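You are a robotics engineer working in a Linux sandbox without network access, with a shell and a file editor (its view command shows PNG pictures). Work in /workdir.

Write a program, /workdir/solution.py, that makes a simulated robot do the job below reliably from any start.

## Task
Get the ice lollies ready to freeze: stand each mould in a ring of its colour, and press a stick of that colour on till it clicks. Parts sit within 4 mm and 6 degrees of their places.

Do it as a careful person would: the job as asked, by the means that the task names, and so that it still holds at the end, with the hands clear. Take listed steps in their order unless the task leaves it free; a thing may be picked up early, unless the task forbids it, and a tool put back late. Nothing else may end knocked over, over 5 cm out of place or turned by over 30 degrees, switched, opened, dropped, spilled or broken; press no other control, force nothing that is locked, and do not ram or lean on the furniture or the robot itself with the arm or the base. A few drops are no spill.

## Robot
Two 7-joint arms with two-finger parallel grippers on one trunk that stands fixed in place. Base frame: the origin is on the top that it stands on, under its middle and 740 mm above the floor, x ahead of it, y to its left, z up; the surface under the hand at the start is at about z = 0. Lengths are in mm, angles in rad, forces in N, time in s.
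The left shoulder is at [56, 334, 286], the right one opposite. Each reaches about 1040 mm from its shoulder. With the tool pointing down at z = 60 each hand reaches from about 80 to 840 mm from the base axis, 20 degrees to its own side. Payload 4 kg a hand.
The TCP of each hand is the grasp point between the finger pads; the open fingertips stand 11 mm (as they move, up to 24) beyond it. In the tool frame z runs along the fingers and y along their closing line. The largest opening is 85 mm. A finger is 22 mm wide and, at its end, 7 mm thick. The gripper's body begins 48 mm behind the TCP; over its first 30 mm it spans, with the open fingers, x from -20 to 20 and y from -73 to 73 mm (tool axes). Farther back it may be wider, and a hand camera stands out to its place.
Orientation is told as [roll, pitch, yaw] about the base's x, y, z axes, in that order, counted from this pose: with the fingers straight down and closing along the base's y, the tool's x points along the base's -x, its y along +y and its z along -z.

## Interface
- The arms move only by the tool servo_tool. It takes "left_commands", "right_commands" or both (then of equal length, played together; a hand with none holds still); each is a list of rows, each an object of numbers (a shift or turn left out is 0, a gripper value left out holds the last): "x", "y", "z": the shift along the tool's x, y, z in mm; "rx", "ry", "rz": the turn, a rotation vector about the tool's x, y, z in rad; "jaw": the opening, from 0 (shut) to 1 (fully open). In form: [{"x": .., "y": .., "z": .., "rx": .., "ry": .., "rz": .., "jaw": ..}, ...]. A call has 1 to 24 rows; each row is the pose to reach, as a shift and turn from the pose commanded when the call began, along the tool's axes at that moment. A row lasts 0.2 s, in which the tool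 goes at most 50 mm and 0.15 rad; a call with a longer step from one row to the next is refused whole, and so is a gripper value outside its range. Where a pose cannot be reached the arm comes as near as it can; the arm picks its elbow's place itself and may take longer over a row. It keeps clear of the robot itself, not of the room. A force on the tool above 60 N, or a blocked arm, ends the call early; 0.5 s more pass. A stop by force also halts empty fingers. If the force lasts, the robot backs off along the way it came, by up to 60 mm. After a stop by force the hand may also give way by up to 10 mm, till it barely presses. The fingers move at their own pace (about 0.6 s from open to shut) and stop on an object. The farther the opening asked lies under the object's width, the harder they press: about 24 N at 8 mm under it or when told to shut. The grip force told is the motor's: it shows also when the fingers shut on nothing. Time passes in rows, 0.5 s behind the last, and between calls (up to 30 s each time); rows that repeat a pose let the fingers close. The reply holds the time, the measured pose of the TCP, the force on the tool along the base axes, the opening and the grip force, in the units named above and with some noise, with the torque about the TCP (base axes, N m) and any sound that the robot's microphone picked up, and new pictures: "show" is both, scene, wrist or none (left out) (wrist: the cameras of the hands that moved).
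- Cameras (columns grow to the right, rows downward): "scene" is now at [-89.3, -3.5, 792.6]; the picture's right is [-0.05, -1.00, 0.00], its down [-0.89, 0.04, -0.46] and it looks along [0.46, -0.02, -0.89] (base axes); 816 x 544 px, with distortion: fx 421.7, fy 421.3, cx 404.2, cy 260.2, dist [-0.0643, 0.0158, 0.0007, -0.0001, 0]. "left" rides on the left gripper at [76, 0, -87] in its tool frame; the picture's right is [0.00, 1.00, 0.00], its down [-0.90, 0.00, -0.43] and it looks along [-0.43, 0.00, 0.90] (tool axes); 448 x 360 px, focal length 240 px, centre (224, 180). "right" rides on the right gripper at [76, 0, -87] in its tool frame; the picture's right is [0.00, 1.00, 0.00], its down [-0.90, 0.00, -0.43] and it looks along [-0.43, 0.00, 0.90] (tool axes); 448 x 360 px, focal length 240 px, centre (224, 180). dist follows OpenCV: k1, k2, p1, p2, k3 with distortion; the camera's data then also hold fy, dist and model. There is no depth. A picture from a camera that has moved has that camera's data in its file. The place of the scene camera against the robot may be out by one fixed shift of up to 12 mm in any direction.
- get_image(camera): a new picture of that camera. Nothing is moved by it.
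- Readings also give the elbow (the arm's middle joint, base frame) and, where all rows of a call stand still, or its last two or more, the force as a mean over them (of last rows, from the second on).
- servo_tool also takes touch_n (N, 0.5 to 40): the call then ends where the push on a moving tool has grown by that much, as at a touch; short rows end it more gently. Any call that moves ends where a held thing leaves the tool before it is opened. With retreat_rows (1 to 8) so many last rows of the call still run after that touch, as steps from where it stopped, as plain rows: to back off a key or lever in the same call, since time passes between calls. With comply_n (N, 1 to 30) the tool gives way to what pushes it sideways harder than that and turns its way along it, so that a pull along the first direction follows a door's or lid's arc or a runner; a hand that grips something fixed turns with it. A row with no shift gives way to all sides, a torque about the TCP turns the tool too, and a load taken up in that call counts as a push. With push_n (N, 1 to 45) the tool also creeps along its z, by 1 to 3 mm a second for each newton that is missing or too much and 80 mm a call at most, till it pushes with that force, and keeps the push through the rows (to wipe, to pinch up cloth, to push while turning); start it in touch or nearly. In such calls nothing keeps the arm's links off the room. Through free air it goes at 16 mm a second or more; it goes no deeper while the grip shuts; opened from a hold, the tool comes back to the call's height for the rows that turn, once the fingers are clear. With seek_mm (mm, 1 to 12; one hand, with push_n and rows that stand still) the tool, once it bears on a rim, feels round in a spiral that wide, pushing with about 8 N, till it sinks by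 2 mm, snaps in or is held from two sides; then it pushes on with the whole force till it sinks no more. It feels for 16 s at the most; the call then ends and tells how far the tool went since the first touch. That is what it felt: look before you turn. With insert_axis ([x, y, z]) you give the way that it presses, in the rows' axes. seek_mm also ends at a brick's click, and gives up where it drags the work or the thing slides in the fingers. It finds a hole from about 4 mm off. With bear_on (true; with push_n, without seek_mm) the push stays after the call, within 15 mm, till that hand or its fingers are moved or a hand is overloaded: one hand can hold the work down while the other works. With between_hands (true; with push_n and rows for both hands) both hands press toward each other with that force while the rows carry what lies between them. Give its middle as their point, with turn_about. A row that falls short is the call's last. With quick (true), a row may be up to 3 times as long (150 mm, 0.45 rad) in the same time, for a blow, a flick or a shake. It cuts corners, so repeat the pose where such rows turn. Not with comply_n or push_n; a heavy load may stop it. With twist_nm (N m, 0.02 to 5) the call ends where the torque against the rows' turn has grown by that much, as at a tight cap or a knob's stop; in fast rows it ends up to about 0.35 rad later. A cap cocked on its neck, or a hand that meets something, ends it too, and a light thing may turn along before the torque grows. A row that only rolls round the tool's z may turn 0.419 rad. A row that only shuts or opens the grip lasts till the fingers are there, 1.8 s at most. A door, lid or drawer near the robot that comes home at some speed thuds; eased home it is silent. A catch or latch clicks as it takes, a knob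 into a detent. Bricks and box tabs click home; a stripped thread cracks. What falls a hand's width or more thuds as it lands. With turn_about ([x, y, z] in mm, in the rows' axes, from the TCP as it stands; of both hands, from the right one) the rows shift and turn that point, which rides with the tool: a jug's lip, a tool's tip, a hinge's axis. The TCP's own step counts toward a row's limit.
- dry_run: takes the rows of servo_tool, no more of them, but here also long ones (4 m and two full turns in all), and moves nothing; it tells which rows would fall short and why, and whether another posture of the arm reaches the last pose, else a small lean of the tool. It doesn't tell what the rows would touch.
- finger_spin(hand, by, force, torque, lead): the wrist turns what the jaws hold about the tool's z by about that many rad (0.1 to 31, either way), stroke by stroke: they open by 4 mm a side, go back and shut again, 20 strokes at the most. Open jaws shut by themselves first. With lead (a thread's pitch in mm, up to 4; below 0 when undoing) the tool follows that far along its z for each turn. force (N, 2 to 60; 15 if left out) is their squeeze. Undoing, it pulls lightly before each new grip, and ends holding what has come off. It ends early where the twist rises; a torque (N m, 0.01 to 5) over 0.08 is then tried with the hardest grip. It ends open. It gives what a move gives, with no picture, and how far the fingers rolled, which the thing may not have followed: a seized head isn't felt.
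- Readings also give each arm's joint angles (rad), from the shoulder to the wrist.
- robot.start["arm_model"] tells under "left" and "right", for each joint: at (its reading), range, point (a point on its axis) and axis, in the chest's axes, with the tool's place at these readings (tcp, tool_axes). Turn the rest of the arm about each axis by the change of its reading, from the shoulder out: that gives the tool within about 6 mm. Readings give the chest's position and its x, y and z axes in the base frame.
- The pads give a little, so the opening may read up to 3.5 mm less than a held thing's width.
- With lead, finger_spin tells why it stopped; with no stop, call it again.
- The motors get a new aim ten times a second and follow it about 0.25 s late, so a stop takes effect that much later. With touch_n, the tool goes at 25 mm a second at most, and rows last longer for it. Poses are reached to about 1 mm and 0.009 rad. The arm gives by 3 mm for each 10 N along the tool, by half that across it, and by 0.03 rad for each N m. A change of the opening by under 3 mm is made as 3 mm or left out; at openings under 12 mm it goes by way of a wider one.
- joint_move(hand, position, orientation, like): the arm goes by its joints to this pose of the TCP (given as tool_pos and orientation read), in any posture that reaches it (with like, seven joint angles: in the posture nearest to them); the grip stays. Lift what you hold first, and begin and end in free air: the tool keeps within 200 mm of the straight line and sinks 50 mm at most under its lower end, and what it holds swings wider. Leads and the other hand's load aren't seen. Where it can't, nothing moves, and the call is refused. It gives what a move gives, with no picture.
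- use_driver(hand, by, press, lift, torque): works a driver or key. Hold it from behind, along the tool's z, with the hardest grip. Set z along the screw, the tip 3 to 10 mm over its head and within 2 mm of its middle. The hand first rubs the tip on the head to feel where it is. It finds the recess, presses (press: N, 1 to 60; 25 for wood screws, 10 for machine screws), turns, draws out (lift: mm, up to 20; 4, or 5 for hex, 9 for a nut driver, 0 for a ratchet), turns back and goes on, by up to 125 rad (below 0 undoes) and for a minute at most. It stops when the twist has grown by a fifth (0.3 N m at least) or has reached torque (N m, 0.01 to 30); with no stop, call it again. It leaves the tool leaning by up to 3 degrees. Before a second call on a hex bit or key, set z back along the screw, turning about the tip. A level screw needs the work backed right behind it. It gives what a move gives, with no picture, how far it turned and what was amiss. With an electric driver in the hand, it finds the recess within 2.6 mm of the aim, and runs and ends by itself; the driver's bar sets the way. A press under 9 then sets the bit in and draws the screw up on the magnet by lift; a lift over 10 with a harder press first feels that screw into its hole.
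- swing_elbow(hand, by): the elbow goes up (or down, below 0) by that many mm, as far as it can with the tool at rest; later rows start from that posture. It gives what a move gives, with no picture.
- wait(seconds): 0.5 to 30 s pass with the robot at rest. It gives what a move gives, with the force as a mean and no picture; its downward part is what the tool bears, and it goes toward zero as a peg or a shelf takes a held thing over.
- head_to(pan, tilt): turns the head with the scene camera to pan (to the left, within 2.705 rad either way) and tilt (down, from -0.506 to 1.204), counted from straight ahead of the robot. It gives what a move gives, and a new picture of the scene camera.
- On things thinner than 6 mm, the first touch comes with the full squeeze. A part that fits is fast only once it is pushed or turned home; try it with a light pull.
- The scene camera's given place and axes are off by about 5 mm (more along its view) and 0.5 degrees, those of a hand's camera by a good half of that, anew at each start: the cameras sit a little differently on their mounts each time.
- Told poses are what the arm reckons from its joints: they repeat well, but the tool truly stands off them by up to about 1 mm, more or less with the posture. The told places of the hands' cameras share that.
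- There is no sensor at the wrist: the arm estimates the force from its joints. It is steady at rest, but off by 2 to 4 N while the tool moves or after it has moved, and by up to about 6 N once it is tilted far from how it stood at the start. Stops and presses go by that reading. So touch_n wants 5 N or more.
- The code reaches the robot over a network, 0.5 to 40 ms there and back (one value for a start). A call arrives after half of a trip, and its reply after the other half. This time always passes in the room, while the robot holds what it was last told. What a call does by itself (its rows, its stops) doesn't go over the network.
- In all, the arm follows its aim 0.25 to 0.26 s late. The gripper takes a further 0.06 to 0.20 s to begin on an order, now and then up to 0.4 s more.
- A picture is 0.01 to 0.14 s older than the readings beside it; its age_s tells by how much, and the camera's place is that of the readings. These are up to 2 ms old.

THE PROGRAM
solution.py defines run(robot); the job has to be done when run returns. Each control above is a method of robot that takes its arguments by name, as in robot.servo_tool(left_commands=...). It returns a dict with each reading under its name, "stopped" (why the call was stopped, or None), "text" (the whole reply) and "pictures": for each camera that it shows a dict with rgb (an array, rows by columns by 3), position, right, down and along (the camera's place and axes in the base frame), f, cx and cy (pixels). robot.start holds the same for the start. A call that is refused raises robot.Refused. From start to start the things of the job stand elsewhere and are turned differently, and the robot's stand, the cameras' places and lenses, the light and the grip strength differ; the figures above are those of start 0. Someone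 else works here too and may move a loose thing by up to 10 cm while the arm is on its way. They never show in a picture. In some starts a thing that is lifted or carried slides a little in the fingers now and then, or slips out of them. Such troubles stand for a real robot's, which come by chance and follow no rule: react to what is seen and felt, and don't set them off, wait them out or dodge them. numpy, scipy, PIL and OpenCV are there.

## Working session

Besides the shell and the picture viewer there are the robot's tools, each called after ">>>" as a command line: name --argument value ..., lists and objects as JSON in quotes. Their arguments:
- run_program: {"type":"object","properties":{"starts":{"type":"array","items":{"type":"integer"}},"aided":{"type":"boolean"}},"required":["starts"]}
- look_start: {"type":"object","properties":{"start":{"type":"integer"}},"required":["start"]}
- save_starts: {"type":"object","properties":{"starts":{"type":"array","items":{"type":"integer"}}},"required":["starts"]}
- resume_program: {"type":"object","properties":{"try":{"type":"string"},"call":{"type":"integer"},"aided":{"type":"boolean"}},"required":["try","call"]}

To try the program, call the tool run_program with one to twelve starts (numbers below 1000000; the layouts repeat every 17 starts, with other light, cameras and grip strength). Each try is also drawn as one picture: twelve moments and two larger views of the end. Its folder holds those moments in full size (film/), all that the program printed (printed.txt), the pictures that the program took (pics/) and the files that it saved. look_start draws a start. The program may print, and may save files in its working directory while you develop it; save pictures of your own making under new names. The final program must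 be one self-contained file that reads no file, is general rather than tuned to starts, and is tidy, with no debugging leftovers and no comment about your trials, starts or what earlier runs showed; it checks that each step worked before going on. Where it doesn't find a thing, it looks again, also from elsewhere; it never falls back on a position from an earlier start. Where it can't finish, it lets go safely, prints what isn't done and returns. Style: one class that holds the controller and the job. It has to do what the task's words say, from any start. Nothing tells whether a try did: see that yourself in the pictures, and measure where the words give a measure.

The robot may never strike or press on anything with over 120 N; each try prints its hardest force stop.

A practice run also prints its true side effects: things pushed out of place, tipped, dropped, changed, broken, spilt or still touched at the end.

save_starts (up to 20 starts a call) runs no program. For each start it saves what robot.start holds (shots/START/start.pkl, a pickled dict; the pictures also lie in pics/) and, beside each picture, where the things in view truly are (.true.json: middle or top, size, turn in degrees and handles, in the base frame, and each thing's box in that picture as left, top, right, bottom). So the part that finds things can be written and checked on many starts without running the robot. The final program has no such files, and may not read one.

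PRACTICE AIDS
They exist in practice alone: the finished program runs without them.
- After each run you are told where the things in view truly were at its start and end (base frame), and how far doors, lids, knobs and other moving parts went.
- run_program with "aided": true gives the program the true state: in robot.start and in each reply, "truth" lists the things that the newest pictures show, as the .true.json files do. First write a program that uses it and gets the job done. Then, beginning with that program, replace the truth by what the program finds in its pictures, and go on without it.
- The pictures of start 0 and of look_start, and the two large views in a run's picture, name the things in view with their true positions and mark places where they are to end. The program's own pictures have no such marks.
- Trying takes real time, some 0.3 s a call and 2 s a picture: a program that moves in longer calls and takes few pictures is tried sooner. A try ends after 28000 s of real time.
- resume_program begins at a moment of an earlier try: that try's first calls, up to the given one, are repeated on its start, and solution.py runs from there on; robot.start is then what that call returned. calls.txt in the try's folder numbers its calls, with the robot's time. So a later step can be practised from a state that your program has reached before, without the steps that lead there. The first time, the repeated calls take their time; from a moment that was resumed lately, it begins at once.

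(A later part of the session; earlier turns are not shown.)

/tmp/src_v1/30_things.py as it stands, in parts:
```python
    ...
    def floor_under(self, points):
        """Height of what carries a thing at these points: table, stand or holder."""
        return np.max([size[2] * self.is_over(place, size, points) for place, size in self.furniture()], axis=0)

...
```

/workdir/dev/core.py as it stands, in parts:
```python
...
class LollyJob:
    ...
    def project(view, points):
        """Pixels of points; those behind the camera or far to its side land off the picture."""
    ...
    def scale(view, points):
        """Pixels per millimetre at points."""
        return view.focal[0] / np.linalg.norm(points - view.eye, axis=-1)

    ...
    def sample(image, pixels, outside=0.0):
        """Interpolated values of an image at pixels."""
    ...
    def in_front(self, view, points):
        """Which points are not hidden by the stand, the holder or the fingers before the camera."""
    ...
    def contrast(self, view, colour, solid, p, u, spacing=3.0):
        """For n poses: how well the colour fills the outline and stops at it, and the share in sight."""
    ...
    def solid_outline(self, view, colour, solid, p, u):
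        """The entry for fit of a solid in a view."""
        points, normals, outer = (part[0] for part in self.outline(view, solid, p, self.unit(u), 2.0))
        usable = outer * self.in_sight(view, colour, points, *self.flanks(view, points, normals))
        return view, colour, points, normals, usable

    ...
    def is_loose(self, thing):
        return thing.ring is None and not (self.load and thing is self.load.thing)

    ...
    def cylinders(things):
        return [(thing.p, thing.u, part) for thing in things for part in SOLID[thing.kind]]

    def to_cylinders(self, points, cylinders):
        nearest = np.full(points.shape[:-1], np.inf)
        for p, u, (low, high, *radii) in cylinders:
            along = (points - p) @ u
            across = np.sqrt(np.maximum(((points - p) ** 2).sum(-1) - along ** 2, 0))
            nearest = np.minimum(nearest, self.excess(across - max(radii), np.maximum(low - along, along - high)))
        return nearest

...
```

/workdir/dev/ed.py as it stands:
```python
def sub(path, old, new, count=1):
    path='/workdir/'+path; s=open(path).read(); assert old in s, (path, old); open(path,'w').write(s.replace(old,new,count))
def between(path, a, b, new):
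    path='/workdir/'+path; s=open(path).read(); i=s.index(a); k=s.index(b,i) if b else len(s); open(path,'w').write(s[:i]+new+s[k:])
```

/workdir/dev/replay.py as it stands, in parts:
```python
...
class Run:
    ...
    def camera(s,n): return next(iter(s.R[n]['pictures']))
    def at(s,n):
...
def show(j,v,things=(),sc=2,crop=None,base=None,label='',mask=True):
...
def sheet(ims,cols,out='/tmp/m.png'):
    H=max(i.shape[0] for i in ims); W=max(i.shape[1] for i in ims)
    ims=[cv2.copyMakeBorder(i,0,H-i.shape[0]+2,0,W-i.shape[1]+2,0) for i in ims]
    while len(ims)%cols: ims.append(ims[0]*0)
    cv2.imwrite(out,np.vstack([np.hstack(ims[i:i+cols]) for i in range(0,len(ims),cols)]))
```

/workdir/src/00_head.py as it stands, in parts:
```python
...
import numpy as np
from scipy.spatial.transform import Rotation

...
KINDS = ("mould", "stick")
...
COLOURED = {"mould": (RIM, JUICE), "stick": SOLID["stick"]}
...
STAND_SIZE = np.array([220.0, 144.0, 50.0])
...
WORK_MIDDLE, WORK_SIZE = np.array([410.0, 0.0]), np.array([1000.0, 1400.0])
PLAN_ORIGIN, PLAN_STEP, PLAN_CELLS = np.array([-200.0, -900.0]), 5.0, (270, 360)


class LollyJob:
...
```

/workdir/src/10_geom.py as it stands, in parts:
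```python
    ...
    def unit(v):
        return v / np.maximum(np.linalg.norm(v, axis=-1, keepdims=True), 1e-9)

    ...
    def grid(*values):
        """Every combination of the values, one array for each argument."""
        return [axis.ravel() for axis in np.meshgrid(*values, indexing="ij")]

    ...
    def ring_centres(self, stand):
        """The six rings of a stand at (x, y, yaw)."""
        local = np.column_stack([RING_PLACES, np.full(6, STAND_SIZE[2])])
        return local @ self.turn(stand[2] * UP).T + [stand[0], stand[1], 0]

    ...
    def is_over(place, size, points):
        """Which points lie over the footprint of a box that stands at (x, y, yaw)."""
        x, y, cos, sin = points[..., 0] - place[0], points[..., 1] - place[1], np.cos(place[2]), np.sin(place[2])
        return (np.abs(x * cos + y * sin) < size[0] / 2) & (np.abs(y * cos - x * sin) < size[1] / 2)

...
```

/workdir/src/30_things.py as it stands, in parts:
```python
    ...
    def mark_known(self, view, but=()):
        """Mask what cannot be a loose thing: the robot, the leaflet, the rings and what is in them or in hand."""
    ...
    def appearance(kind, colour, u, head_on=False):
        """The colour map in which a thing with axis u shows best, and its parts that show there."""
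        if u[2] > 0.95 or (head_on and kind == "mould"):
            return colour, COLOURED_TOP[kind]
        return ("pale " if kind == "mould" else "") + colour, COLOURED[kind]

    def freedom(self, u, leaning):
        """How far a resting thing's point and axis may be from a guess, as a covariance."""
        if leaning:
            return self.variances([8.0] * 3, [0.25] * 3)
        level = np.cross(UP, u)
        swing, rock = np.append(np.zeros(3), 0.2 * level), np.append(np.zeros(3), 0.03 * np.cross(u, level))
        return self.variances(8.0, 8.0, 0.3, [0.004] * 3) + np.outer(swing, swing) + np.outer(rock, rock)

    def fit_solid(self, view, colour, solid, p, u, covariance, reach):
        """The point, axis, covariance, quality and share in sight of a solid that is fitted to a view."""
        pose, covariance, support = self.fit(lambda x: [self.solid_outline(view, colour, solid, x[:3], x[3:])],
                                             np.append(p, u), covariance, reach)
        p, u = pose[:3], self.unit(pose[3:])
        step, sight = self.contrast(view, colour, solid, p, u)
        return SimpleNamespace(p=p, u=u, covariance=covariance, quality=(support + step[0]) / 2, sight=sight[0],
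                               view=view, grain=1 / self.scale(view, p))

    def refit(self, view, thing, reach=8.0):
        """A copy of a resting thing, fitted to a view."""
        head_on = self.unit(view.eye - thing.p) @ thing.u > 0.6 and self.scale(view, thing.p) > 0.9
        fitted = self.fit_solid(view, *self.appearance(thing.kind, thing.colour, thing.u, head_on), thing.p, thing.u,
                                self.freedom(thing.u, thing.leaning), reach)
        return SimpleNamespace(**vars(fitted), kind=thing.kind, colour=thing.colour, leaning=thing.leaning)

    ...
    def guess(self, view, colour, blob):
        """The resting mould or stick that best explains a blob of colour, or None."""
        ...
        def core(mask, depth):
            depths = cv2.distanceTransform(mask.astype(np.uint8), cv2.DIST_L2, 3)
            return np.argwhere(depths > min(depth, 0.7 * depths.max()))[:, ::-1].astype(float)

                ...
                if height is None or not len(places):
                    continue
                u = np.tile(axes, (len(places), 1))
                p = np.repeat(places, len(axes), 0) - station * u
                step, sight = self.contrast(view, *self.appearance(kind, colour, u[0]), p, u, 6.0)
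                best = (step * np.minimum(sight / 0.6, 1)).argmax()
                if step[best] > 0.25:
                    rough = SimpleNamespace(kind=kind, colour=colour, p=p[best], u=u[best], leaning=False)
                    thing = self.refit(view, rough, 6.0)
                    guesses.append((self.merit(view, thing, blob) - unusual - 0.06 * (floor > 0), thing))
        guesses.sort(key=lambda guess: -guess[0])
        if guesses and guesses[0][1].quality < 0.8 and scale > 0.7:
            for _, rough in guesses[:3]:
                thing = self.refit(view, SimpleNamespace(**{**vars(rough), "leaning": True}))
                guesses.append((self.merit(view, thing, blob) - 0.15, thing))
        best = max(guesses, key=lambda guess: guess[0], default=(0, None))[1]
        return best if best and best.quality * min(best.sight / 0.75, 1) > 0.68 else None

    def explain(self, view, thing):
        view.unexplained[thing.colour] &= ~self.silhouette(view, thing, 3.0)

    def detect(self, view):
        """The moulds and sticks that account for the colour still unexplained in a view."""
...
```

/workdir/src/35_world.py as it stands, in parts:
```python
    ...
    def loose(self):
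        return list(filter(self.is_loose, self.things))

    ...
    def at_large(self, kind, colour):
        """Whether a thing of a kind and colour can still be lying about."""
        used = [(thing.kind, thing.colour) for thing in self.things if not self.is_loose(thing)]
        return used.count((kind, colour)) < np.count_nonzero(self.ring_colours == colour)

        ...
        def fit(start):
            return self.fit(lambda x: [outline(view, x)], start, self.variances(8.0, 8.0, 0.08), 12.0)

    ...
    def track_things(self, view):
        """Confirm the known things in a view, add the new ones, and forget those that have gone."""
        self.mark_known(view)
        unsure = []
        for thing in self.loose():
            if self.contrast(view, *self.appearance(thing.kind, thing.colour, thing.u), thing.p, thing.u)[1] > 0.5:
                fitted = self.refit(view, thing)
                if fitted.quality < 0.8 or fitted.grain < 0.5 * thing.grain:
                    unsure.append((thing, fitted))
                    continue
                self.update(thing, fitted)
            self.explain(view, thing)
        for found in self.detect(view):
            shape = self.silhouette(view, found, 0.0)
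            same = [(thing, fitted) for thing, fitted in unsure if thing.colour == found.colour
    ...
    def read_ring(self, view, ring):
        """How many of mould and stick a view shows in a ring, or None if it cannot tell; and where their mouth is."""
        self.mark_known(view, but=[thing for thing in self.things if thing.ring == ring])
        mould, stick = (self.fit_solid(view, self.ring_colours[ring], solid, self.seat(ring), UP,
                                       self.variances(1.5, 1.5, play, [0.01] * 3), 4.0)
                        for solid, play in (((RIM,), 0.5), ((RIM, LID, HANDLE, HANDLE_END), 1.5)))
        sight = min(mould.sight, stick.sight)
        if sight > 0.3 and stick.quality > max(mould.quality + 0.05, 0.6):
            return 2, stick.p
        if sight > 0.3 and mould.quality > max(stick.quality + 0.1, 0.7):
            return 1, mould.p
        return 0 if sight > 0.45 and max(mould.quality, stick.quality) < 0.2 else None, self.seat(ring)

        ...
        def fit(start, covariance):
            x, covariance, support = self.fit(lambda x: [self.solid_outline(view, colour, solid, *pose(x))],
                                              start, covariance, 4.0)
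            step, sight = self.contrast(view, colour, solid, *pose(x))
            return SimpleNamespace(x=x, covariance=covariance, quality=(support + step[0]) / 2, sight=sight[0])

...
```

```bash
cd /workdir; sed -i 's/^    runs+=1/    if len(L[0])<4: continue\n    runs+=1/' /tmp/a.py; python /tmp/a.py
```

```text
53 runs 40 slips
time pct [ 1.1  1.4  1.8  5.4 10.1 33.3 43. ]
lateral pct [  0.   1.  12. 153. 344. 565. 595.]
('010_start2', 303, 'j') [ 33.3 563.6 190.8 -36.3   6.8]
('011_start5', 124, 'j') [  4.  213.  241.8  38.3  38.5]
('012_start12', 242, 'j') [  9.   35.7 189.  247.6  14.1]
('012_start13', 270, 's') [  9.1 238.9 107.9 114.6   6.8]
('013_start17', 351, 'j') [ 43.  594.8 193.9  29.8   6.6]
('015_start28', 168, 'j') [ 10.  341.1 399.7 505.3  37.7]
('015_start28', 262, 's') [  9.3 126.  134.2 393.8   4.1]
('017_start111', 405, 'j') [ 33.9 593.  181.2  79.4  13.6]
('017_start111', 466, 's') [  6.1 371.9 132.8 222.6   4.1]
('017_start115', 373, 's') [ 10.9 234.9  57.2 197.    6.3]
('017_start116', 357, 'j') [  6.7 199.2 224.4 139.8  13.7]
```

```bash
cd /workdir; cat > dev/bench_prop.py <<'EOF'
"""Detection of sticks that lie propped up, in logged views."""
import sys; sys.path.insert(0,'dev')
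from replay import *
import time
CASES=[('017_start109','green',(421,-196,91),243,312),('017_start109','purple',(463,-140,66),333,345),('017_start111','purple',(403,-103,81),301,412),('017_start112','purple',(324,-163,88),328,420)]
def views(d,col,c,a,b):
    r=Run(d)
    for n in r.views:
        if a<=n<=b:
            j,v,T=r.at(n)
            T=[t for t in T or [] if t['name']==col+' lolly stick' and np.linalg.norm(np.array(t['centre'])-c)<25]
            if not T or v.camera=='scene': continue
            x,y=j.project(v,np.array(T[0]['centre']))
            if not(25<x<423 and 25<y<335): continue
            j.things=[t for t in j.things if not(j.is_loose(t) and (np.linalg.norm(t.p[:2]-np.array(c[:2]))<90 and t.colour==col or getattr(t,'quality',1)<0.85 and t.grain>1.5))]
            yield n,j,v,T[0]
if __name__=='__main__':
    ims=[]
    for case in CASES:
        print(case); 
        for n,j,v,t in views(*case):
            j.mark_known(v); t0=time.time(); F=[f for f in j.detect(v) if f.colour==case[1] and np.linalg.norm(f.p[:2]-t['centre'][:2])<150]
            out=['%s e%.0f s%.0f q%.2f%s'%(f.kind[0],np.linalg.norm(f.p-11.5*f.u-t['centre']),np.degrees(np.arccos(f.u[2]))-t['tilt'],f.quality,'L'*f.leaning) for f in F]
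            print('  #%d tilt %.0f z %.0f sc %.1f %.1fs'%(n,t['tilt'],t['centre'][2],j.scale(v,np.array(t['centre'])),time.time()-t0),out)
            ims.append(show(j,v,F,sc=1.2/j.scale(v,np.array(t['centre']))*1.2,crop=(np.array(t['centre']),65*j.scale(v,np.array(t['centre']))),label='%s #%d'%(case[0][-3:],n),mask=False))
    sheet(ims,9)
EOF
python dev/bench_prop.py
```

```text
('017_start109', 'green', (421, -196, 91), 243, 312)
  #245 tilt 41 z 88 sc 0.9 0.0s []
  #247 tilt 41 z 88 sc 0.8 0.0s []
  #250 tilt 41 z 88 sc 0.9 1.0s ['s e49 s31 q0.81']
  #267 tilt 41 z 88 sc 1.9 0.0s []
  #272 tilt 41 z 88 sc 2.0 0.0s []
  #279 tilt 41 z 88 sc 0.5 1.8s []
  #289 tilt 41 z 88 sc 1.0 0.7s []
  #292 tilt 103 z 104 sc 1.3 1.0s []
  #297 tilt 104 z 104 sc 1.0 1.0s ['s e35 s-13 q0.80']
  #300 tilt 104 z 104 sc 1.3 0.5s []
('017_start109', 'purple', (463, -140, 66), 333, 345)
  #335 tilt 71 z 68 sc 0.9 0.3s ['s e26 s46 q0.81']
  #337 tilt 71 z 68 sc 0.9 0.4s []
  #340 tilt 71 z 68 sc 0.8 3.0s ['s e106 s1 q0.77']
  #342 tilt 71 z 68 sc 0.9 3.9s ['s e32 s-71 q0.83']
  #345 tilt 71 z 68 sc 0.8 3.4s []
('017_start111', 'purple', (403, -103, 81), 301, 412)
  #303 tilt 2 z 81 sc 0.8 0.9s []
  #305 tilt 2 z 81 sc 0.7 0.7s []
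  #308 tilt 2 z 81 sc 0.7 0.2s []
  #310 tilt 2 z 81 sc 0.9 1.6s []
  #361 tilt 2 z 81 sc 1.0 0.4s []
  #385 tilt 2 z 81 sc 0.9 1.1s []
  #388 tilt 4 z 81 sc 1.2 1.0s []
  #393 tilt 3 z 81 sc 0.9 1.2s []
  #396 tilt 3 z 81 sc 1.2 1.0s []
  #409 tilt 3 z 81 sc 0.7 0.3s []
  #411 tilt 3 z 81 sc 1.0 0.4s []
('017_start112', 'purple', (324, -163, 88), 328, 420)
  #330 tilt 42 z 88 sc 1.0 1.4s []
  #332 tilt 42 z 88 sc 1.0 2.5s ['s e146 s30 q0.84', 's e158 s30 q0.69']
  #334 tilt 42 z 88 sc 0.8 0.9s []
  #338 tilt 42 z 88 sc 0.8 0.9s []
  #347 tilt 42 z 88 sc 0.6 1.9s []
  #368 tilt 42 z 88 sc 1.4 1.6s ['s e49 s16 q0.75L']
  #373 tilt 42 z 88 sc 1.7 0.0s []
  #402 tilt 42 z 88 sc 0.8 0.1s []
  #405 tilt 42 z 88 sc 0.9 0.0s []
  #410 tilt 42 z 88 sc 0.9 0.0s []
  #417 tilt 42 z 88 sc 1.0 0.7s []
  #420 tilt 42 z 88 sc 1.0 0.7s []
```

View /tmp/m.png

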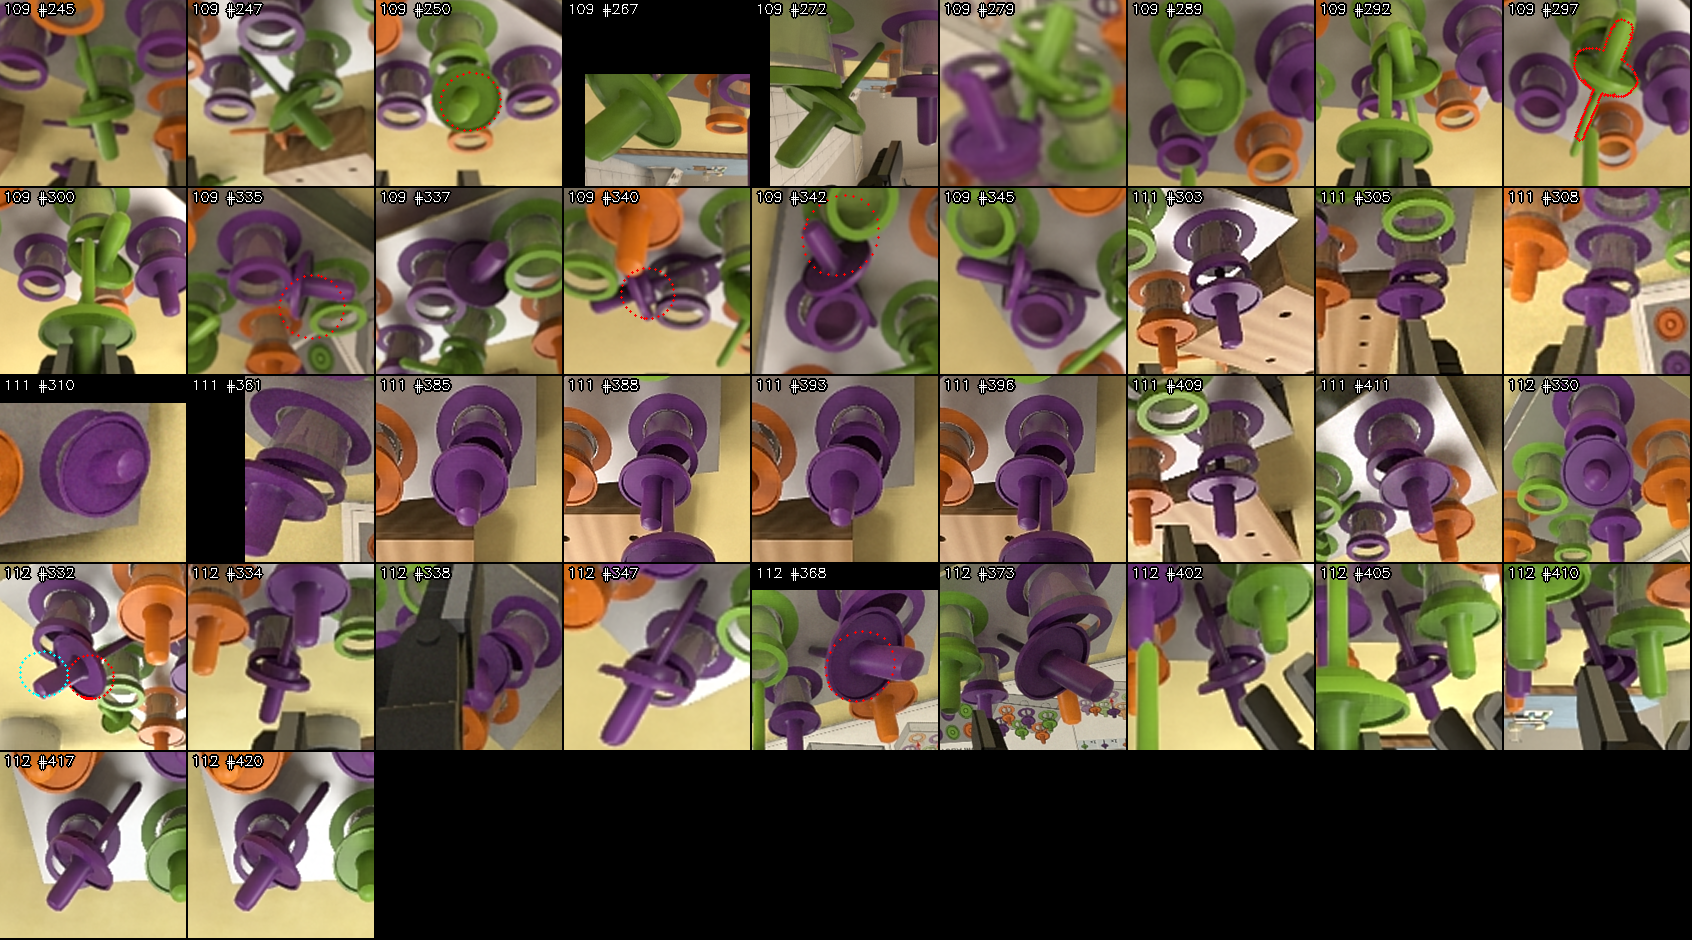

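```bash
cd /workdir; cp -r src /tmp/src_v5; cat >> src/30_things.py <<'EOF'

    def carve(self, views, colour, origin):
        """Votes of several views for each voxel: for a loose thing of a colour in it, or for empty space."""
        voxels = origin + VOXEL * np.column_stack(self.grid(*map(np.arange, VOXELS)))
        votes = np.zeros(len(voxels))
        for view in views:
            empty = (1 - view.maps["pale " + colour]) * (1 - view.hidden[colour])
            votes += self.in_front(view, voxels) * self.sample(view.unexplained[colour] - 2 * empty,
                                                               self.project(view, voxels))
        taken = (voxels[:, 2] < self.floor_under(voxels)) | (self.to_cylinders(voxels, self.cylinders(self.things)) < -2)
        return voxels, np.where(taken, -2.0, np.maximum(votes / len(views), -1.0))

    def triangulate(self, views, spot, kind, colour):
        """The thing near a spot, however it lies, that explains the colour left over in several views; or None."""
        origin = np.append(spot[:2] - VOXEL * np.array(VOXELS[:2]) / 2, 0.0)
        voxels, votes = self.carve(views, colour, origin)
        seeds = voxels[votes > 0.5]
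        if len(seeds) < 20:
            return None
        probes = np.array([(0.7 * min(radii) * np.cos(angle), 0.7 * min(radii) * np.sin(angle), s)
                           for low, high, *radii in COLOURED[kind] for s in np.arange(low + 2.5, high, 7.0)
                           for angle in s + np.linspace(0, 2 * np.pi, int(min(radii) / 2) + 1, endpoint=False)])

        def score(p, u):
            side = self.unit(np.cross(u, [0.31, 0.83, 0.47]))
            points = p[:, None] + probes @ np.stack([side, np.cross(u, side), u], 1)
            return map_coordinates(votes.reshape(VOXELS), ((points - origin) / VOXEL).T, order=1, cval=-1.0).mean(0)

        u = self.unit(self.random.normal(size=(20000, 3)))
        p = self.random.choice(seeds, len(u)) - self.random.choice(probes[:, 2:], len(u)) * u
        best = np.argsort(-score(p, u))[:300]
        p, u = p[best], u[best]
        for spread in np.geomspace(5.0, 0.7, 60):
            shift, swing = self.random.normal(0, spread, (2, len(p), 3))
            moved = p + shift, self.unit(u + swing / 30)
            better = score(*moved) > score(p, u)
            p[better], u[better] = moved[0][better], moved[1][better]
        scores, fits = score(p, u), []
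        for _ in range(3):
            k = scores.argmax()
            fitted = self.fit_solid(views, *self.appearance(kind, colour, u[k]), p[k], u[k], self.freedom(u[k], True), 5.0)
            fitted.score, fitted.rough = score(fitted.p[None], fitted.u[None])[0], (scores[k], p[k], u[k])
            fits.append(fitted)
            scores[(u @ u[k] > 0.9) & (np.linalg.norm(p - p[k], axis=1) < 12)] = -np.inf
        return fits
EOF
cat > /tmp/e4.py <<'EOF'
import sys; sys.path.insert(0,'/workdir/dev')
from ed import sub, between
sub('src/30_things.py', '''    def fit_solid(self, view, colour, solid, p, u, covariance, reach):
        """The point, axis, covariance, quality and share in sight of a solid that is fitted to a view."""
        pose, covariance, support = self.fit(lambda x: [self.solid_outline(view, colour, solid, x[:3], x[3:])],
                                             np.append(p, u), covariance, reach)
        p, u = pose[:3], self.unit(pose[3:])
        step, sight = self.contrast(view, colour, solid, p, u)
        return SimpleNamespace(p=p, u=u, covariance=covariance, quality=(support + step[0]) / 2, sight=sight[0],
                               view=view, grain=1 / self.scale(view, p))
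''', '''    def fit_solid(self, views, colour, solid, p, u, covariance, reach):
        """The point, axis, covariance, quality and share in sight of a solid that is fitted to views."""
        pose, covariance, support = self.fit(
            lambda x: [self.solid_outline(view, colour, solid, x[:3], x[3:]) for view in views],
            np.append(p, u), covariance, reach)
        p, u = pose[:3], self.unit(pose[3:])
        steps, sights = np.hstack([self.contrast(view, colour, solid, p, u) for view in views])
        return SimpleNamespace(p=p, u=u, covariance=covariance, sight=sights.mean(), view=views[-1],
                               quality=(support + np.average(steps, weights=sights + 1e-6)) / 2,
                               grain=1 / self.scale(views[-1], p) / len(views))
''')
sub('src/30_things.py', "fitted = self.fit_solid(view, *self.appearance(thing.kind, thing.colour, thing.u, head_on), thing.p, thing.u,",
 "fitted = self.fit_solid([view], *self.appearance(thing.kind, thing.colour, thing.u, head_on), thing.p, thing.u,")
sub('src/35_world.py', "self.fit_solid(view, self.ring_colours[ring]", "self.fit_solid([view], self.ring_colours[ring]")
sub('src/00_head.py', "from scipy.spatial", "from scipy.ndimage import map_coordinates\nfrom scipy.spatial")
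sub('src/00_head.py', "(270, 360)\n", "(270, 360)\nVOXEL, VOXELS = 4.0, (90, 90, 40)\n")
EOF
python /tmp/e4.py; dev/build.sh
cat > dev/bench_tri.py <<'EOF'
"""Several-view fit of things dropped on the stand, in the logged inspection views."""
import sys; sys.path.insert(0,'dev')
from replay import *
import time,re
def cases():
    for d in sorted(glob.glob('runs/01[2-9]*')+glob.glob('runs/02*')):
        if not os.path.exists(d+'/debug.txt'): continue
        marks=[(int(a),b) for a,b in re.findall(r'^== #(\d+) t\d+ (\w+)',open(d+'/debug.txt').read(),re.M)]
        spans=[(a,b) for (a,w),(b,_) in zip(marks,marks[1:]) if w=='inspect']
        try: r=Run(d)
        except Exception as e: continue
        for a,b in spans:
            ns=[n for n in r.views if a<n<=b and r.camera(n)!='scene']
            if len(ns)>=2: yield d,r,ns
def loose_truth(j,T):
    for t in T or []:
        if t['name'][-5:] in KINDS:
            c=np.array(t['centre']); z=45 if 'mould' in t['name'] else 74
            if j.is_over(j.stand,STAND_SIZE+60,c) and np.linalg.norm(j.ring_centres(j.stand)+[0,0,z-50]-c,axis=1).min()>4: yield t
if __name__=='__main__':
    ims=[]
    for d,r,ns in cases():
        V=[]
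        for n in ns: j,v,T=r.at(n); V.append(v)
        L=list(loose_truth(j,T))
        j.things=[t for t in j.things if not(j.is_loose(t) and j.is_over(j.stand,STAND_SIZE+(60 if getattr(t,'quality',1)>.85 else 200),t.p))]
        for v in V:
            j.mark_known(v)
            for t in j.loose(): j.explain(v,t)
        for t in L:
            col,kind=t['name'].split()[0],t['name'][-5:]; t0=time.time()
            F=j.triangulate(V,j.stand,kind,col) or []
            h=11.5 if kind=='stick' else 40
            print(d[5:],ns,col,kind,'tilt %.0f z %.0f %.1fs'%(t['tilt'],t['centre'][2],time.time()-t0),' | '.join('e%.0f/%.0f s%.0f q%.2f si%.2f v%.2f/%.2f'%(np.linalg.norm(f.rough[1]-h*f.rough[2]-t['centre']),np.linalg.norm(f.p-h*f.u-t['centre']),np.degrees(np.arccos(f.u[2]))-t['tilt'],f.quality,f.sight,f.rough[0],f.score) for f in F))
EOF
python dev/bench_tri.py
```

```text
013_start19 [344, 346] green stick tilt 3 z 80 1.1s e69/70 s105 q0.58 si0.12 v0.06/-0.02 | e18/17 s96 q0.64 si0.29 v0.02/-0.20 | e22/29 s73 q0.48 si0.40 v0.02/-0.10
013_start28 [288, 290] green stick tilt 102 z 76 1.1s e25/30 s-24 q0.75 si0.61 v0.25/0.13 | e6/3 s1 q0.91 si0.62 v0.25/0.17 | e14/11 s16 q0.85 si0.47 v0.22/-0.15
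013_start28 [312, 316, 320] orange stick tilt 71 z 18 1.2s e24/26 s61 q0.34 si0.45 v0.18/0.14 | e19/20 s64 q0.37 si0.69 v0.15/0.14 | e21/29 s-26 q0.43 si0.45 v0.13/-0.11
013_start28 [312, 316, 320] green stick tilt 102 z 76 1.2s e5/1 s4 q0.86 si0.45 v0.24/0.23 | e22/27 s-24 q0.63 si0.53 v0.23/0.15 | e21/28 s10 q0.55 si0.33 v0.22/-0.15
015_start35 [316, 319] purple stick tilt 3 z 99 0.7s 
017_start109 [245, 247, 250] green stick tilt 41 z 88 1.4s e3/1 s-0 q0.84 si0.48 v0.30/0.27 | e13/6 s10 q0.67 si0.44 v0.23/0.20 | e26/30 s19 q0.23 si0.63 v0.23/-0.12
017_start109 [335, 337, 340] green stick tilt 106 z 105 1.2s e30/29 s-39 q0.65 si0.87 v0.72/0.67 | e1/1 s-0 q0.84 si0.86 v0.68/0.67 | e12/1 s-0 q0.83 si0.86 v0.68/0.67
017_start109 [335, 337, 340] purple stick tilt 71 z 68 1.2s e11/2 s0 q0.83 si0.44 v0.33/0.26 | e24/23 s5 q0.60 si0.25 v0.31/0.30 | e26/27 s54 q0.24 si0.26 v0.24/0.13
017_start111 [226, 230] green stick tilt 71 z 68 1.1s e25/24 s55 q0.39 si0.21 v0.29/0.07 | e28/18 s44 q0.70 si0.26 v0.25/0.10 | e29/33 s54 q0.51 si0.20 v0.24/0.16
017_start111 [303, 305, 308] green stick tilt 71 z 68 1.3s e3/1 s0 q0.87 si0.35 v0.38/0.34 | e28/26 s48 q0.70 si0.23 v0.38/0.30 | e18/23 s3 q0.49 si0.25 v0.32/0.26
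017_start111 [303, 305, 308] purple stick tilt 2 z 81 1.3s e16/19 s66 q0.37 si0.43 v0.24/0.11 | e34/42 s115 q0.33 si0.48 v0.23/0.05 | e26/24 s108 q0.31 si0.47 v0.22/0.16
017_start111 [409, 411, 413] green stick tilt 71 z 68 1.2s e2/1 s1 q0.84 si0.40 v0.29/0.28 | e32/28 s-2 q0.39 si0.22 v0.27/0.23 | e17/14 s26 q0.55 si0.35 v0.23/0.21
017_start111 [409, 411, 413] purple stick tilt 3 z 81 1.2s e25/21 s42 q0.46 si0.31 v0.11/-0.03 | e23/19 s53 q0.51 si0.51 v0.10/-0.02 | e23/28 s103 q0.41 si0.38 v0.09/0.03
017_start111 [423, 425, 427] green stick tilt 71 z 68 1.3s e2/2 s1 q0.84 si0.38 v0.41/0.39 | e27/26 s73 q0.52 si0.29 v0.37/0.20 | e25/25 s26 q0.51 si0.43 v0.34/0.31
017_start111 [423, 425, 427] purple stick tilt 6 z 81 1.2s e39/41 s52 q0.17 si0.18 v0.09/0.02 | e31/33 s62 q0.17 si0.13 v0.04/-0.03 | e21/18 s98 q0.21 si0.22 v0.03/-0.08
017_start111 [435, 437, 439] green stick tilt 71 z 68 1.2s e2/2 s0 q0.84 si0.38 v0.41/0.38 | e27/28 s64 q0.41 si0.22 v0.36/0.26 | e23/26 s27 q0.52 si0.43 v0.35/0.29
017_start111 [435, 437, 439] purple stick tilt 6 z 81 1.2s e37/39 s56 q0.15 si0.16 v0.10/0.04 | e28/29 s61 q0.14 si0.11 v0.08/0.01 | e19/24 s105 q0.35 si0.31 v0.08/-0.16
017_start111 [449, 451, 453] green stick tilt 71 z 68 1.3s e1/2 s0 q0.84 si0.37 v0.41/0.38 | e28/23 s90 q0.30 si0.41 v0.37/-0.05 | e24/25 s27 q0.50 si0.43 v0.34/0.30
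017_start111 [449, 451, 453] purple stick tilt 6 z 81 1.2s e38/37 s60 q0.18 si0.19 v0.10/-0.04 | e32/32 s59 q0.14 si0.11 v0.07/0.06 | e20/21 s105 q0.27 si0.28 v0.06/-0.01
017_start111 [472, 474, 476] purple stick tilt 6 z 81 1.3s e19/22 s102 q0.35 si0.26 v0.08/-0.07 | e29/31 s57 q0.13 si0.12 v0.08/0.06 | e24/19 s30 q0.49 si0.20 v0.07/-0.06
017_start112 [330, 332, 334] purple stick tilt 42 z 88 1.2s e8/1 s-0 q0.90 si0.40 v0.35/0.23 | e13/5 s98 q0.39 si0.31 v0.25/0.09 | e9/1 s-0 q0.91 si0.40 v0.25/0.22
017_start113 [277, 279] purple stick tilt 6 z 98 1.0s e1/0 s-0 q0.85 si0.87 v0.39/0.38 | e38/36 s91 q0.43 si0.79 v0.36/0.32 | e20/20 s57 q0.43 si0.59 v0.35/0.32
```

```bash
cd /workdir; cat > /tmp/e5.py <<'EOF'
import sys; sys.path.insert(0,'/workdir/dev')
from ed import sub, between
sub('src/30_things.py', '''        taken = (voxels[:, 2] < self.floor_under(voxels)) | (self.to_cylinders(voxels, self.cylinders(self.things)) < -2)
        return voxels, np.where(taken, -2.0, np.maximum(votes / len(views), -1.0))
''', '''        votes = np.where(voxels[:, 2] < self.floor_under(voxels), -1.0, np.maximum(votes / len(views), -1.0))
        return voxels, np.where(self.to_cylinders(voxels, self.cylinders(self.things)) < 0, NEUTRAL, votes)
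''')
sub('src/30_things.py', "for _ in range(3):\n            k = scores", "for _ in range(8):\n            k = scores")
sub('src/30_things.py', "seeds = voxels[votes > 0.5]", "seeds = voxels[votes > SEED]")
sub('src/00_head.py', "VOXEL, VOXELS", "NEUTRAL, SEED = 0.0, 0.5\nVOXEL, VOXELS")
sub('dev/bench_tri.py', "            h=11.5 if", "            F=sorted(F,key=lambda f:-f.quality-f.score)[:2]\n            h=11.5 if")
sub('dev/bench_tri.py', "    ims=[]\n", "    import core; core.NEUTRAL,core.SEED=map(float,sys.argv[1:3])\n")
sub('dev/bench_tri.py', "        for v in V:\n", "        j.things=[t for t in j.things if not(t.kind=='stick' and t.ring is not None and not t.clicked)]\n        for v in V:\n")
EOF
python /tmp/e5.py; dev/build.sh; python dev/bench_tri.py 0 0.5 > /tmp/o1 & python dev/bench_tri.py -0.1 0.3 > /tmp/o2; wait; cut -c1-175 /tmp/o1 | sed 's/^01//; s/_start/ /; s/stick tilt//'; echo; cut -d'|' -f1 /tmp/o2 | awk '{print $(NF-5),$(NF-4),$(NF-2),$NF}' | tr '\n' ';'
```

```text
3 19 [344, 346] green  3 z 80 2.4s e6/2 s-0 q0.93 si0.61 v0.42/0.39 | e20/3 s0 q0.91 si0.43 v0.32/0.39
3 28 [288, 290] green  102 z 76 2.6s e6/3 s1 q0.91 si0.62 v0.24/0.17 | e15/4 s2 q0.88 si0.62 v0.24/0.17
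3 28 [312, 316, 320] orange  71 z 18 4.2s e2/2 s1 q0.87 si0.55 v0.23/0.15 | e25/28 s36 q0.47 si0.45 v0.22/0.13
3 28 [312, 316, 320] green  102 z 76 2.5s e3/3 s1 q0.90 si0.53 v0.25/0.21 | e35/40 s-72 q0.75 si0.31 v0.21/0.15
5 35 [316, 319] purple  3 z 99 1.7s 
7 109 [245, 247, 250] green  41 z 88 4.9s e3/1 s-0 q0.85 si0.48 v0.30/0.27 | e15/1 s1 q0.81 si0.48 v0.25/0.27
7 109 [335, 337, 340] green  106 z 105 3.0s e2/1 s-0 q0.84 si0.86 v0.69/0.67 | e15/3 s3 q0.71 si0.83 v0.57/0.65
7 109 [335, 337, 340] purple  71 z 68 2.6s e7/1 s0 q0.86 si0.43 v0.26/0.28 | e11/2 s0 q0.84 si0.44 v0.33/0.27
7 111 [226, 230] green  71 z 68 2.4s e6/4 s1 q0.82 si0.46 v0.22/0.12 | e26/26 s42 q0.68 si0.32 v0.24/0.19
7 111 [303, 305, 308] green  71 z 68 3.6s e13/2 s0 q0.87 si0.35 v0.31/0.35 | e3/1 s0 q0.87 si0.35 v0.38/0.35
7 111 [303, 305, 308] purple  2 z 81 2.1s e4/1 s-1 q0.88 si0.45 v0.21/0.20 | e29/28 s176 q0.64 si0.42 v0.14/0.10
7 111 [409, 411, 413] green  71 z 68 3.5s e10/1 s1 q0.84 si0.40 v0.19/0.29 | e4/1 s1 q0.84 si0.40 v0.29/0.29
7 111 [409, 411, 413] purple  3 z 81 3.9s e15/2 s1 q0.86 si0.62 v0.09/0.10 | e7/1 s1 q0.85 si0.44 v0.10/0.10
7 111 [423, 425, 427] green  71 z 68 2.6s e1/2 s1 q0.84 si0.38 v0.42/0.41 | e17/16 s19 q0.66 si0.26 v0.31/0.29
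7 111 [423, 425, 427] purple  6 z 81 2.0s e7/2 s0 q0.87 si0.54 v0.29/0.28 | e15/19 s60 q0.52 si0.42 v0.32/0.22
7 111 [435, 437, 439] green  71 z 68 3.8s e2/2 s0 q0.83 si0.38 v0.41/0.40 | e23/26 s27 q0.52 si0.43 v0.35/0.29
7 111 [435, 437, 439] purple  6 z 81 3.9s e7/3 s-0 q0.86 si0.53 v0.31/0.29 | e16/21 s63 q0.42 si0.42 v0.37/0.25
7 111 [449, 451, 453] green  71 z 68 3.8s e1/2 s-0 q0.83 si0.37 v0.41/0.40 | e17/15 s20 q0.63 si0.26 v0.31/0.26
7 111 [449, 451, 453] purple  6 z 81 3.6s e8/2 s-0 q0.88 si0.55 v0.30/0.29 | e28/29 s105 q0.48 si0.41 v0.27/0.25
7 111 [472, 474, 476] purple  6 z 81 3.2s e6/3 s-1 q0.88 si0.54 v0.31/0.29 | e33/30 s108 q0.47 si0.38 v0.30/0.24
7 112 [330, 332, 334] purple  42 z 88 2.9s e18/2 s-0 q0.90 si0.40 v0.24/0.23 | e8/1 s-0 q0.90 si0.40 v0.35/0.23
7 113 [277, 279] purple  6 z 98 2.8s e5/0 s-0 q0.84 si0.87 v0.40/0.38 | e20/1 s-0 q0.83 si0.64 v0.28/0.38

2.7s e6/2 q0.93 v0.39/0.36;3.2s e6/3 q0.91 v0.24/0.17;2.7s e3/2 q0.87 v0.23/0.15;2.7s e7/3 q0.90 v0.19/0.21;2.5s e173/168 q0.66 v0.28/0.15;5.1s e3/1 q0.84 v0.30/0.27;3.9s e2/1 q0.84 v0.69/0.67;3.0s e12/1 q0.87 v0.33/0.28;3.1s e12/6 q0.79 v0.20/0.17;2.6s e3/1 q0.87 v0.38/0.35;4.6s e5/1 q0.88 v0.17/0.16;4.6s e9/1 q0.84 v0.19/0.29;2.7s e8/1 q0.86 v0.08/0.06;4.0s e2/2 q0.85 v0.42/0.41;2.7s e2/2 q0.87 v0.26/0.25;3.3s e2/2 q0.84 v0.42/0.40;2.9s e6/3 q0.86 v0.28/0.25;3.8s e2/2 q0.83 v0.41/0.40;3.3s e4/2 q0.88 v0.27/0.25;2.9s e3/3 q0.88 v0.28/0.26;2.9s e8/1 q0.90 v0.34/0.23;1.6s e3/0 q0.84 v0.38/0.38;
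```

```bash
cd /workdir; cat > /tmp/e6.py <<'EOF'
import sys; sys.path.insert(0,'/workdir/dev')
from ed import sub, between
s=open('src/30_things.py').read(); s=s[:s.index('    def carve(')]
s+='''    def carve(self, views, colour, voxels):
        """Votes of several views on each voxel: up to 1 for an unknown thing of a colour, down to -1 for none."""
        votes = np.zeros(len(voxels))
        for view in views:
            empty = (1 - view.maps["pale " + colour]) * (1 - view.hidden[colour])
            vote = self.sample(view.unexplained[colour] - 2 * empty, self.project(view, voxels))
            votes += vote * self.in_front(view, voxels) / len(views)
        votes = np.where(voxels[:, 2] < self.floor_under(voxels), -1.0, np.maximum(votes, -1.0))
        return votes * (self.to_cylinders(voxels, self.cylinders(self.things)) > 0)

    def backing(self, kind, p, u, voxels, votes):
        """The mean vote inside a solid in n poses."""
        probes = np.array([(0.7 * min(radii) * np.cos(angle), 0.7 * min(radii) * np.sin(angle), station)
                           for low, high, *radii in COLOURED[kind] for station in np.arange(low + 2.5, high, 7.0)
                           for angle in station + np.arange(0, 2 * np.pi, 13 / min(radii))])
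        side = self.unit(np.cross(u, [0.31, 0.83, 0.47]))
        points = p[:, None] + probes @ np.stack([side, np.cross(u, side), u], 1)
        return map_coordinates(votes.reshape(VOXELS), ((points - voxels[0]) / VOXEL).T, order=1, cval=-1.0).mean(0)

    def climb(self, kind, voxels, votes):
        """A few distinct poses of a solid that have the most backing, climbed to from random ones."""
        u = self.unit(self.random.normal(size=(20000, 3)))
        stations = self.random.choice([part[end] for part in COLOURED[kind] for end in (0, 1)], (len(u), 1))
        p = self.random.choice(voxels[votes > 0.4], len(u)) - stations * u
        backing = self.backing(kind, p, u, voxels, votes)
        p, u, backing = (part[np.argsort(-backing)[:300]] for part in (p, u, backing))
        for spread in np.geomspace(5.0, 0.7, 60):
            shift, swing = self.random.normal(0, spread, (2, *p.shape))
            new_p, new_u = p + shift, self.unit(u + swing / 30)
            new_backing = self.backing(kind, new_p, new_u, voxels, votes)
            better = new_backing > backing
            p[better], u[better], backing[better] = new_p[better], new_u[better], new_backing[better]
        for _ in range(8):
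            best = backing.argmax()
            yield p[best], u[best]
            backing[(u @ u[best] > 0.9) & (np.linalg.norm(p - p[best], axis=1) < 12)] = -np.inf

    def triangulate(self, views, spot, colour):
        """The thing near a spot, however it lies, that explains a colour left over in several views; or None."""
        voxels = VOXEL * np.column_stack(self.grid(*map(np.arange, VOXELS)))
        voxels[:, :2] += spot[:2] - voxels[-1, :2] / 2
        votes, guesses = self.carve(views, colour, voxels), []
        for kind in KINDS:
            if self.at_large(kind, colour) and np.count_nonzero(votes > 0.4) > 20:
                for p, u in self.climb(kind, voxels, votes):
                    thing = self.refit(views, SimpleNamespace(kind=kind, colour=colour, p=p, u=u, leaning=True), 5.0)
                    backing = self.backing(kind, thing.p[None], thing.u[None], voxels, votes)[0]
                    if thing.quality > 0.78 and thing.sight > 0.25 and backing > 0.05:
                        guesses.append((thing.quality + backing, thing))
        return max(guesses, key=lambda guess: guess[0], default=(0, None))[1]
'''
open('src/30_things.py','w').write(s)
sub('src/00_head.py', "NEUTRAL, SEED = 0.0, 0.5\n", "")
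between('src/30_things.py', "    def refit(self, view, thing", "        return SimpleNamespace(**vars(fitted), kind", '''    def refit(self, views, thing, reach=8.0):
        """A copy of a resting thing, fitted to views."""
        head_on = any(self.unit(view.eye - thing.p) @ thing.u > 0.6 and self.scale(view, thing.p) > 0.9
                      for view in views)
        fitted = self.fit_solid(views, *self.appearance(thing.kind, thing.colour, thing.u, head_on), thing.p, thing.u,
                                self.freedom(thing.u, thing.leaning), reach)
''')
sub('src/30_things.py', "self.refit(view, rough, 6.0)", "self.refit([view], rough, 6.0)")
sub('src/30_things.py', "self.refit(view, SimpleNamespace(", "self.refit([view], SimpleNamespace(")
sub('src/35_world.py', "self.refit(view, thing)", "self.refit([view], thing)")
EOF
python /tmp/e6.py; cat dev/ed.py; grep -n -A9 "def refit(" src/30_things.py
```

```text
def sub(path, old, new, count=1):
    path='/workdir/'+path; s=open(path).read(); assert old in s, (path, old); open(path,'w').write(s.replace(old,new,count))
def between(path, a, b, new):
    path='/workdir/'+path; s=open(path).read(); i=s.index(a); k=s.index(b,i) if b else len(s); open(path,'w').write(s[:i]+new+s[k:])
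51:    def refit(self, views, thing, reach=8.0):
52-        """A copy of a resting thing, fitted to views."""
53-        head_on = any(self.unit(view.eye - thing.p) @ thing.u > 0.6 and self.scale(view, thing.p) > 0.9
54-                      for view in views)
55-        fitted = self.fit_solid(views, *self.appearance(thing.kind, thing.colour, thing.u, head_on), thing.p, thing.u,
56-                                self.freedom(thing.u, thing.leaning), reach)
57-        return SimpleNamespace(**vars(fitted), kind=thing.kind, colour=thing.colour, leaning=thing.leaning)
58-
59-    def update(self, thing, fitted):
60-        """Join what was known of a thing with a new fit of it."""
```

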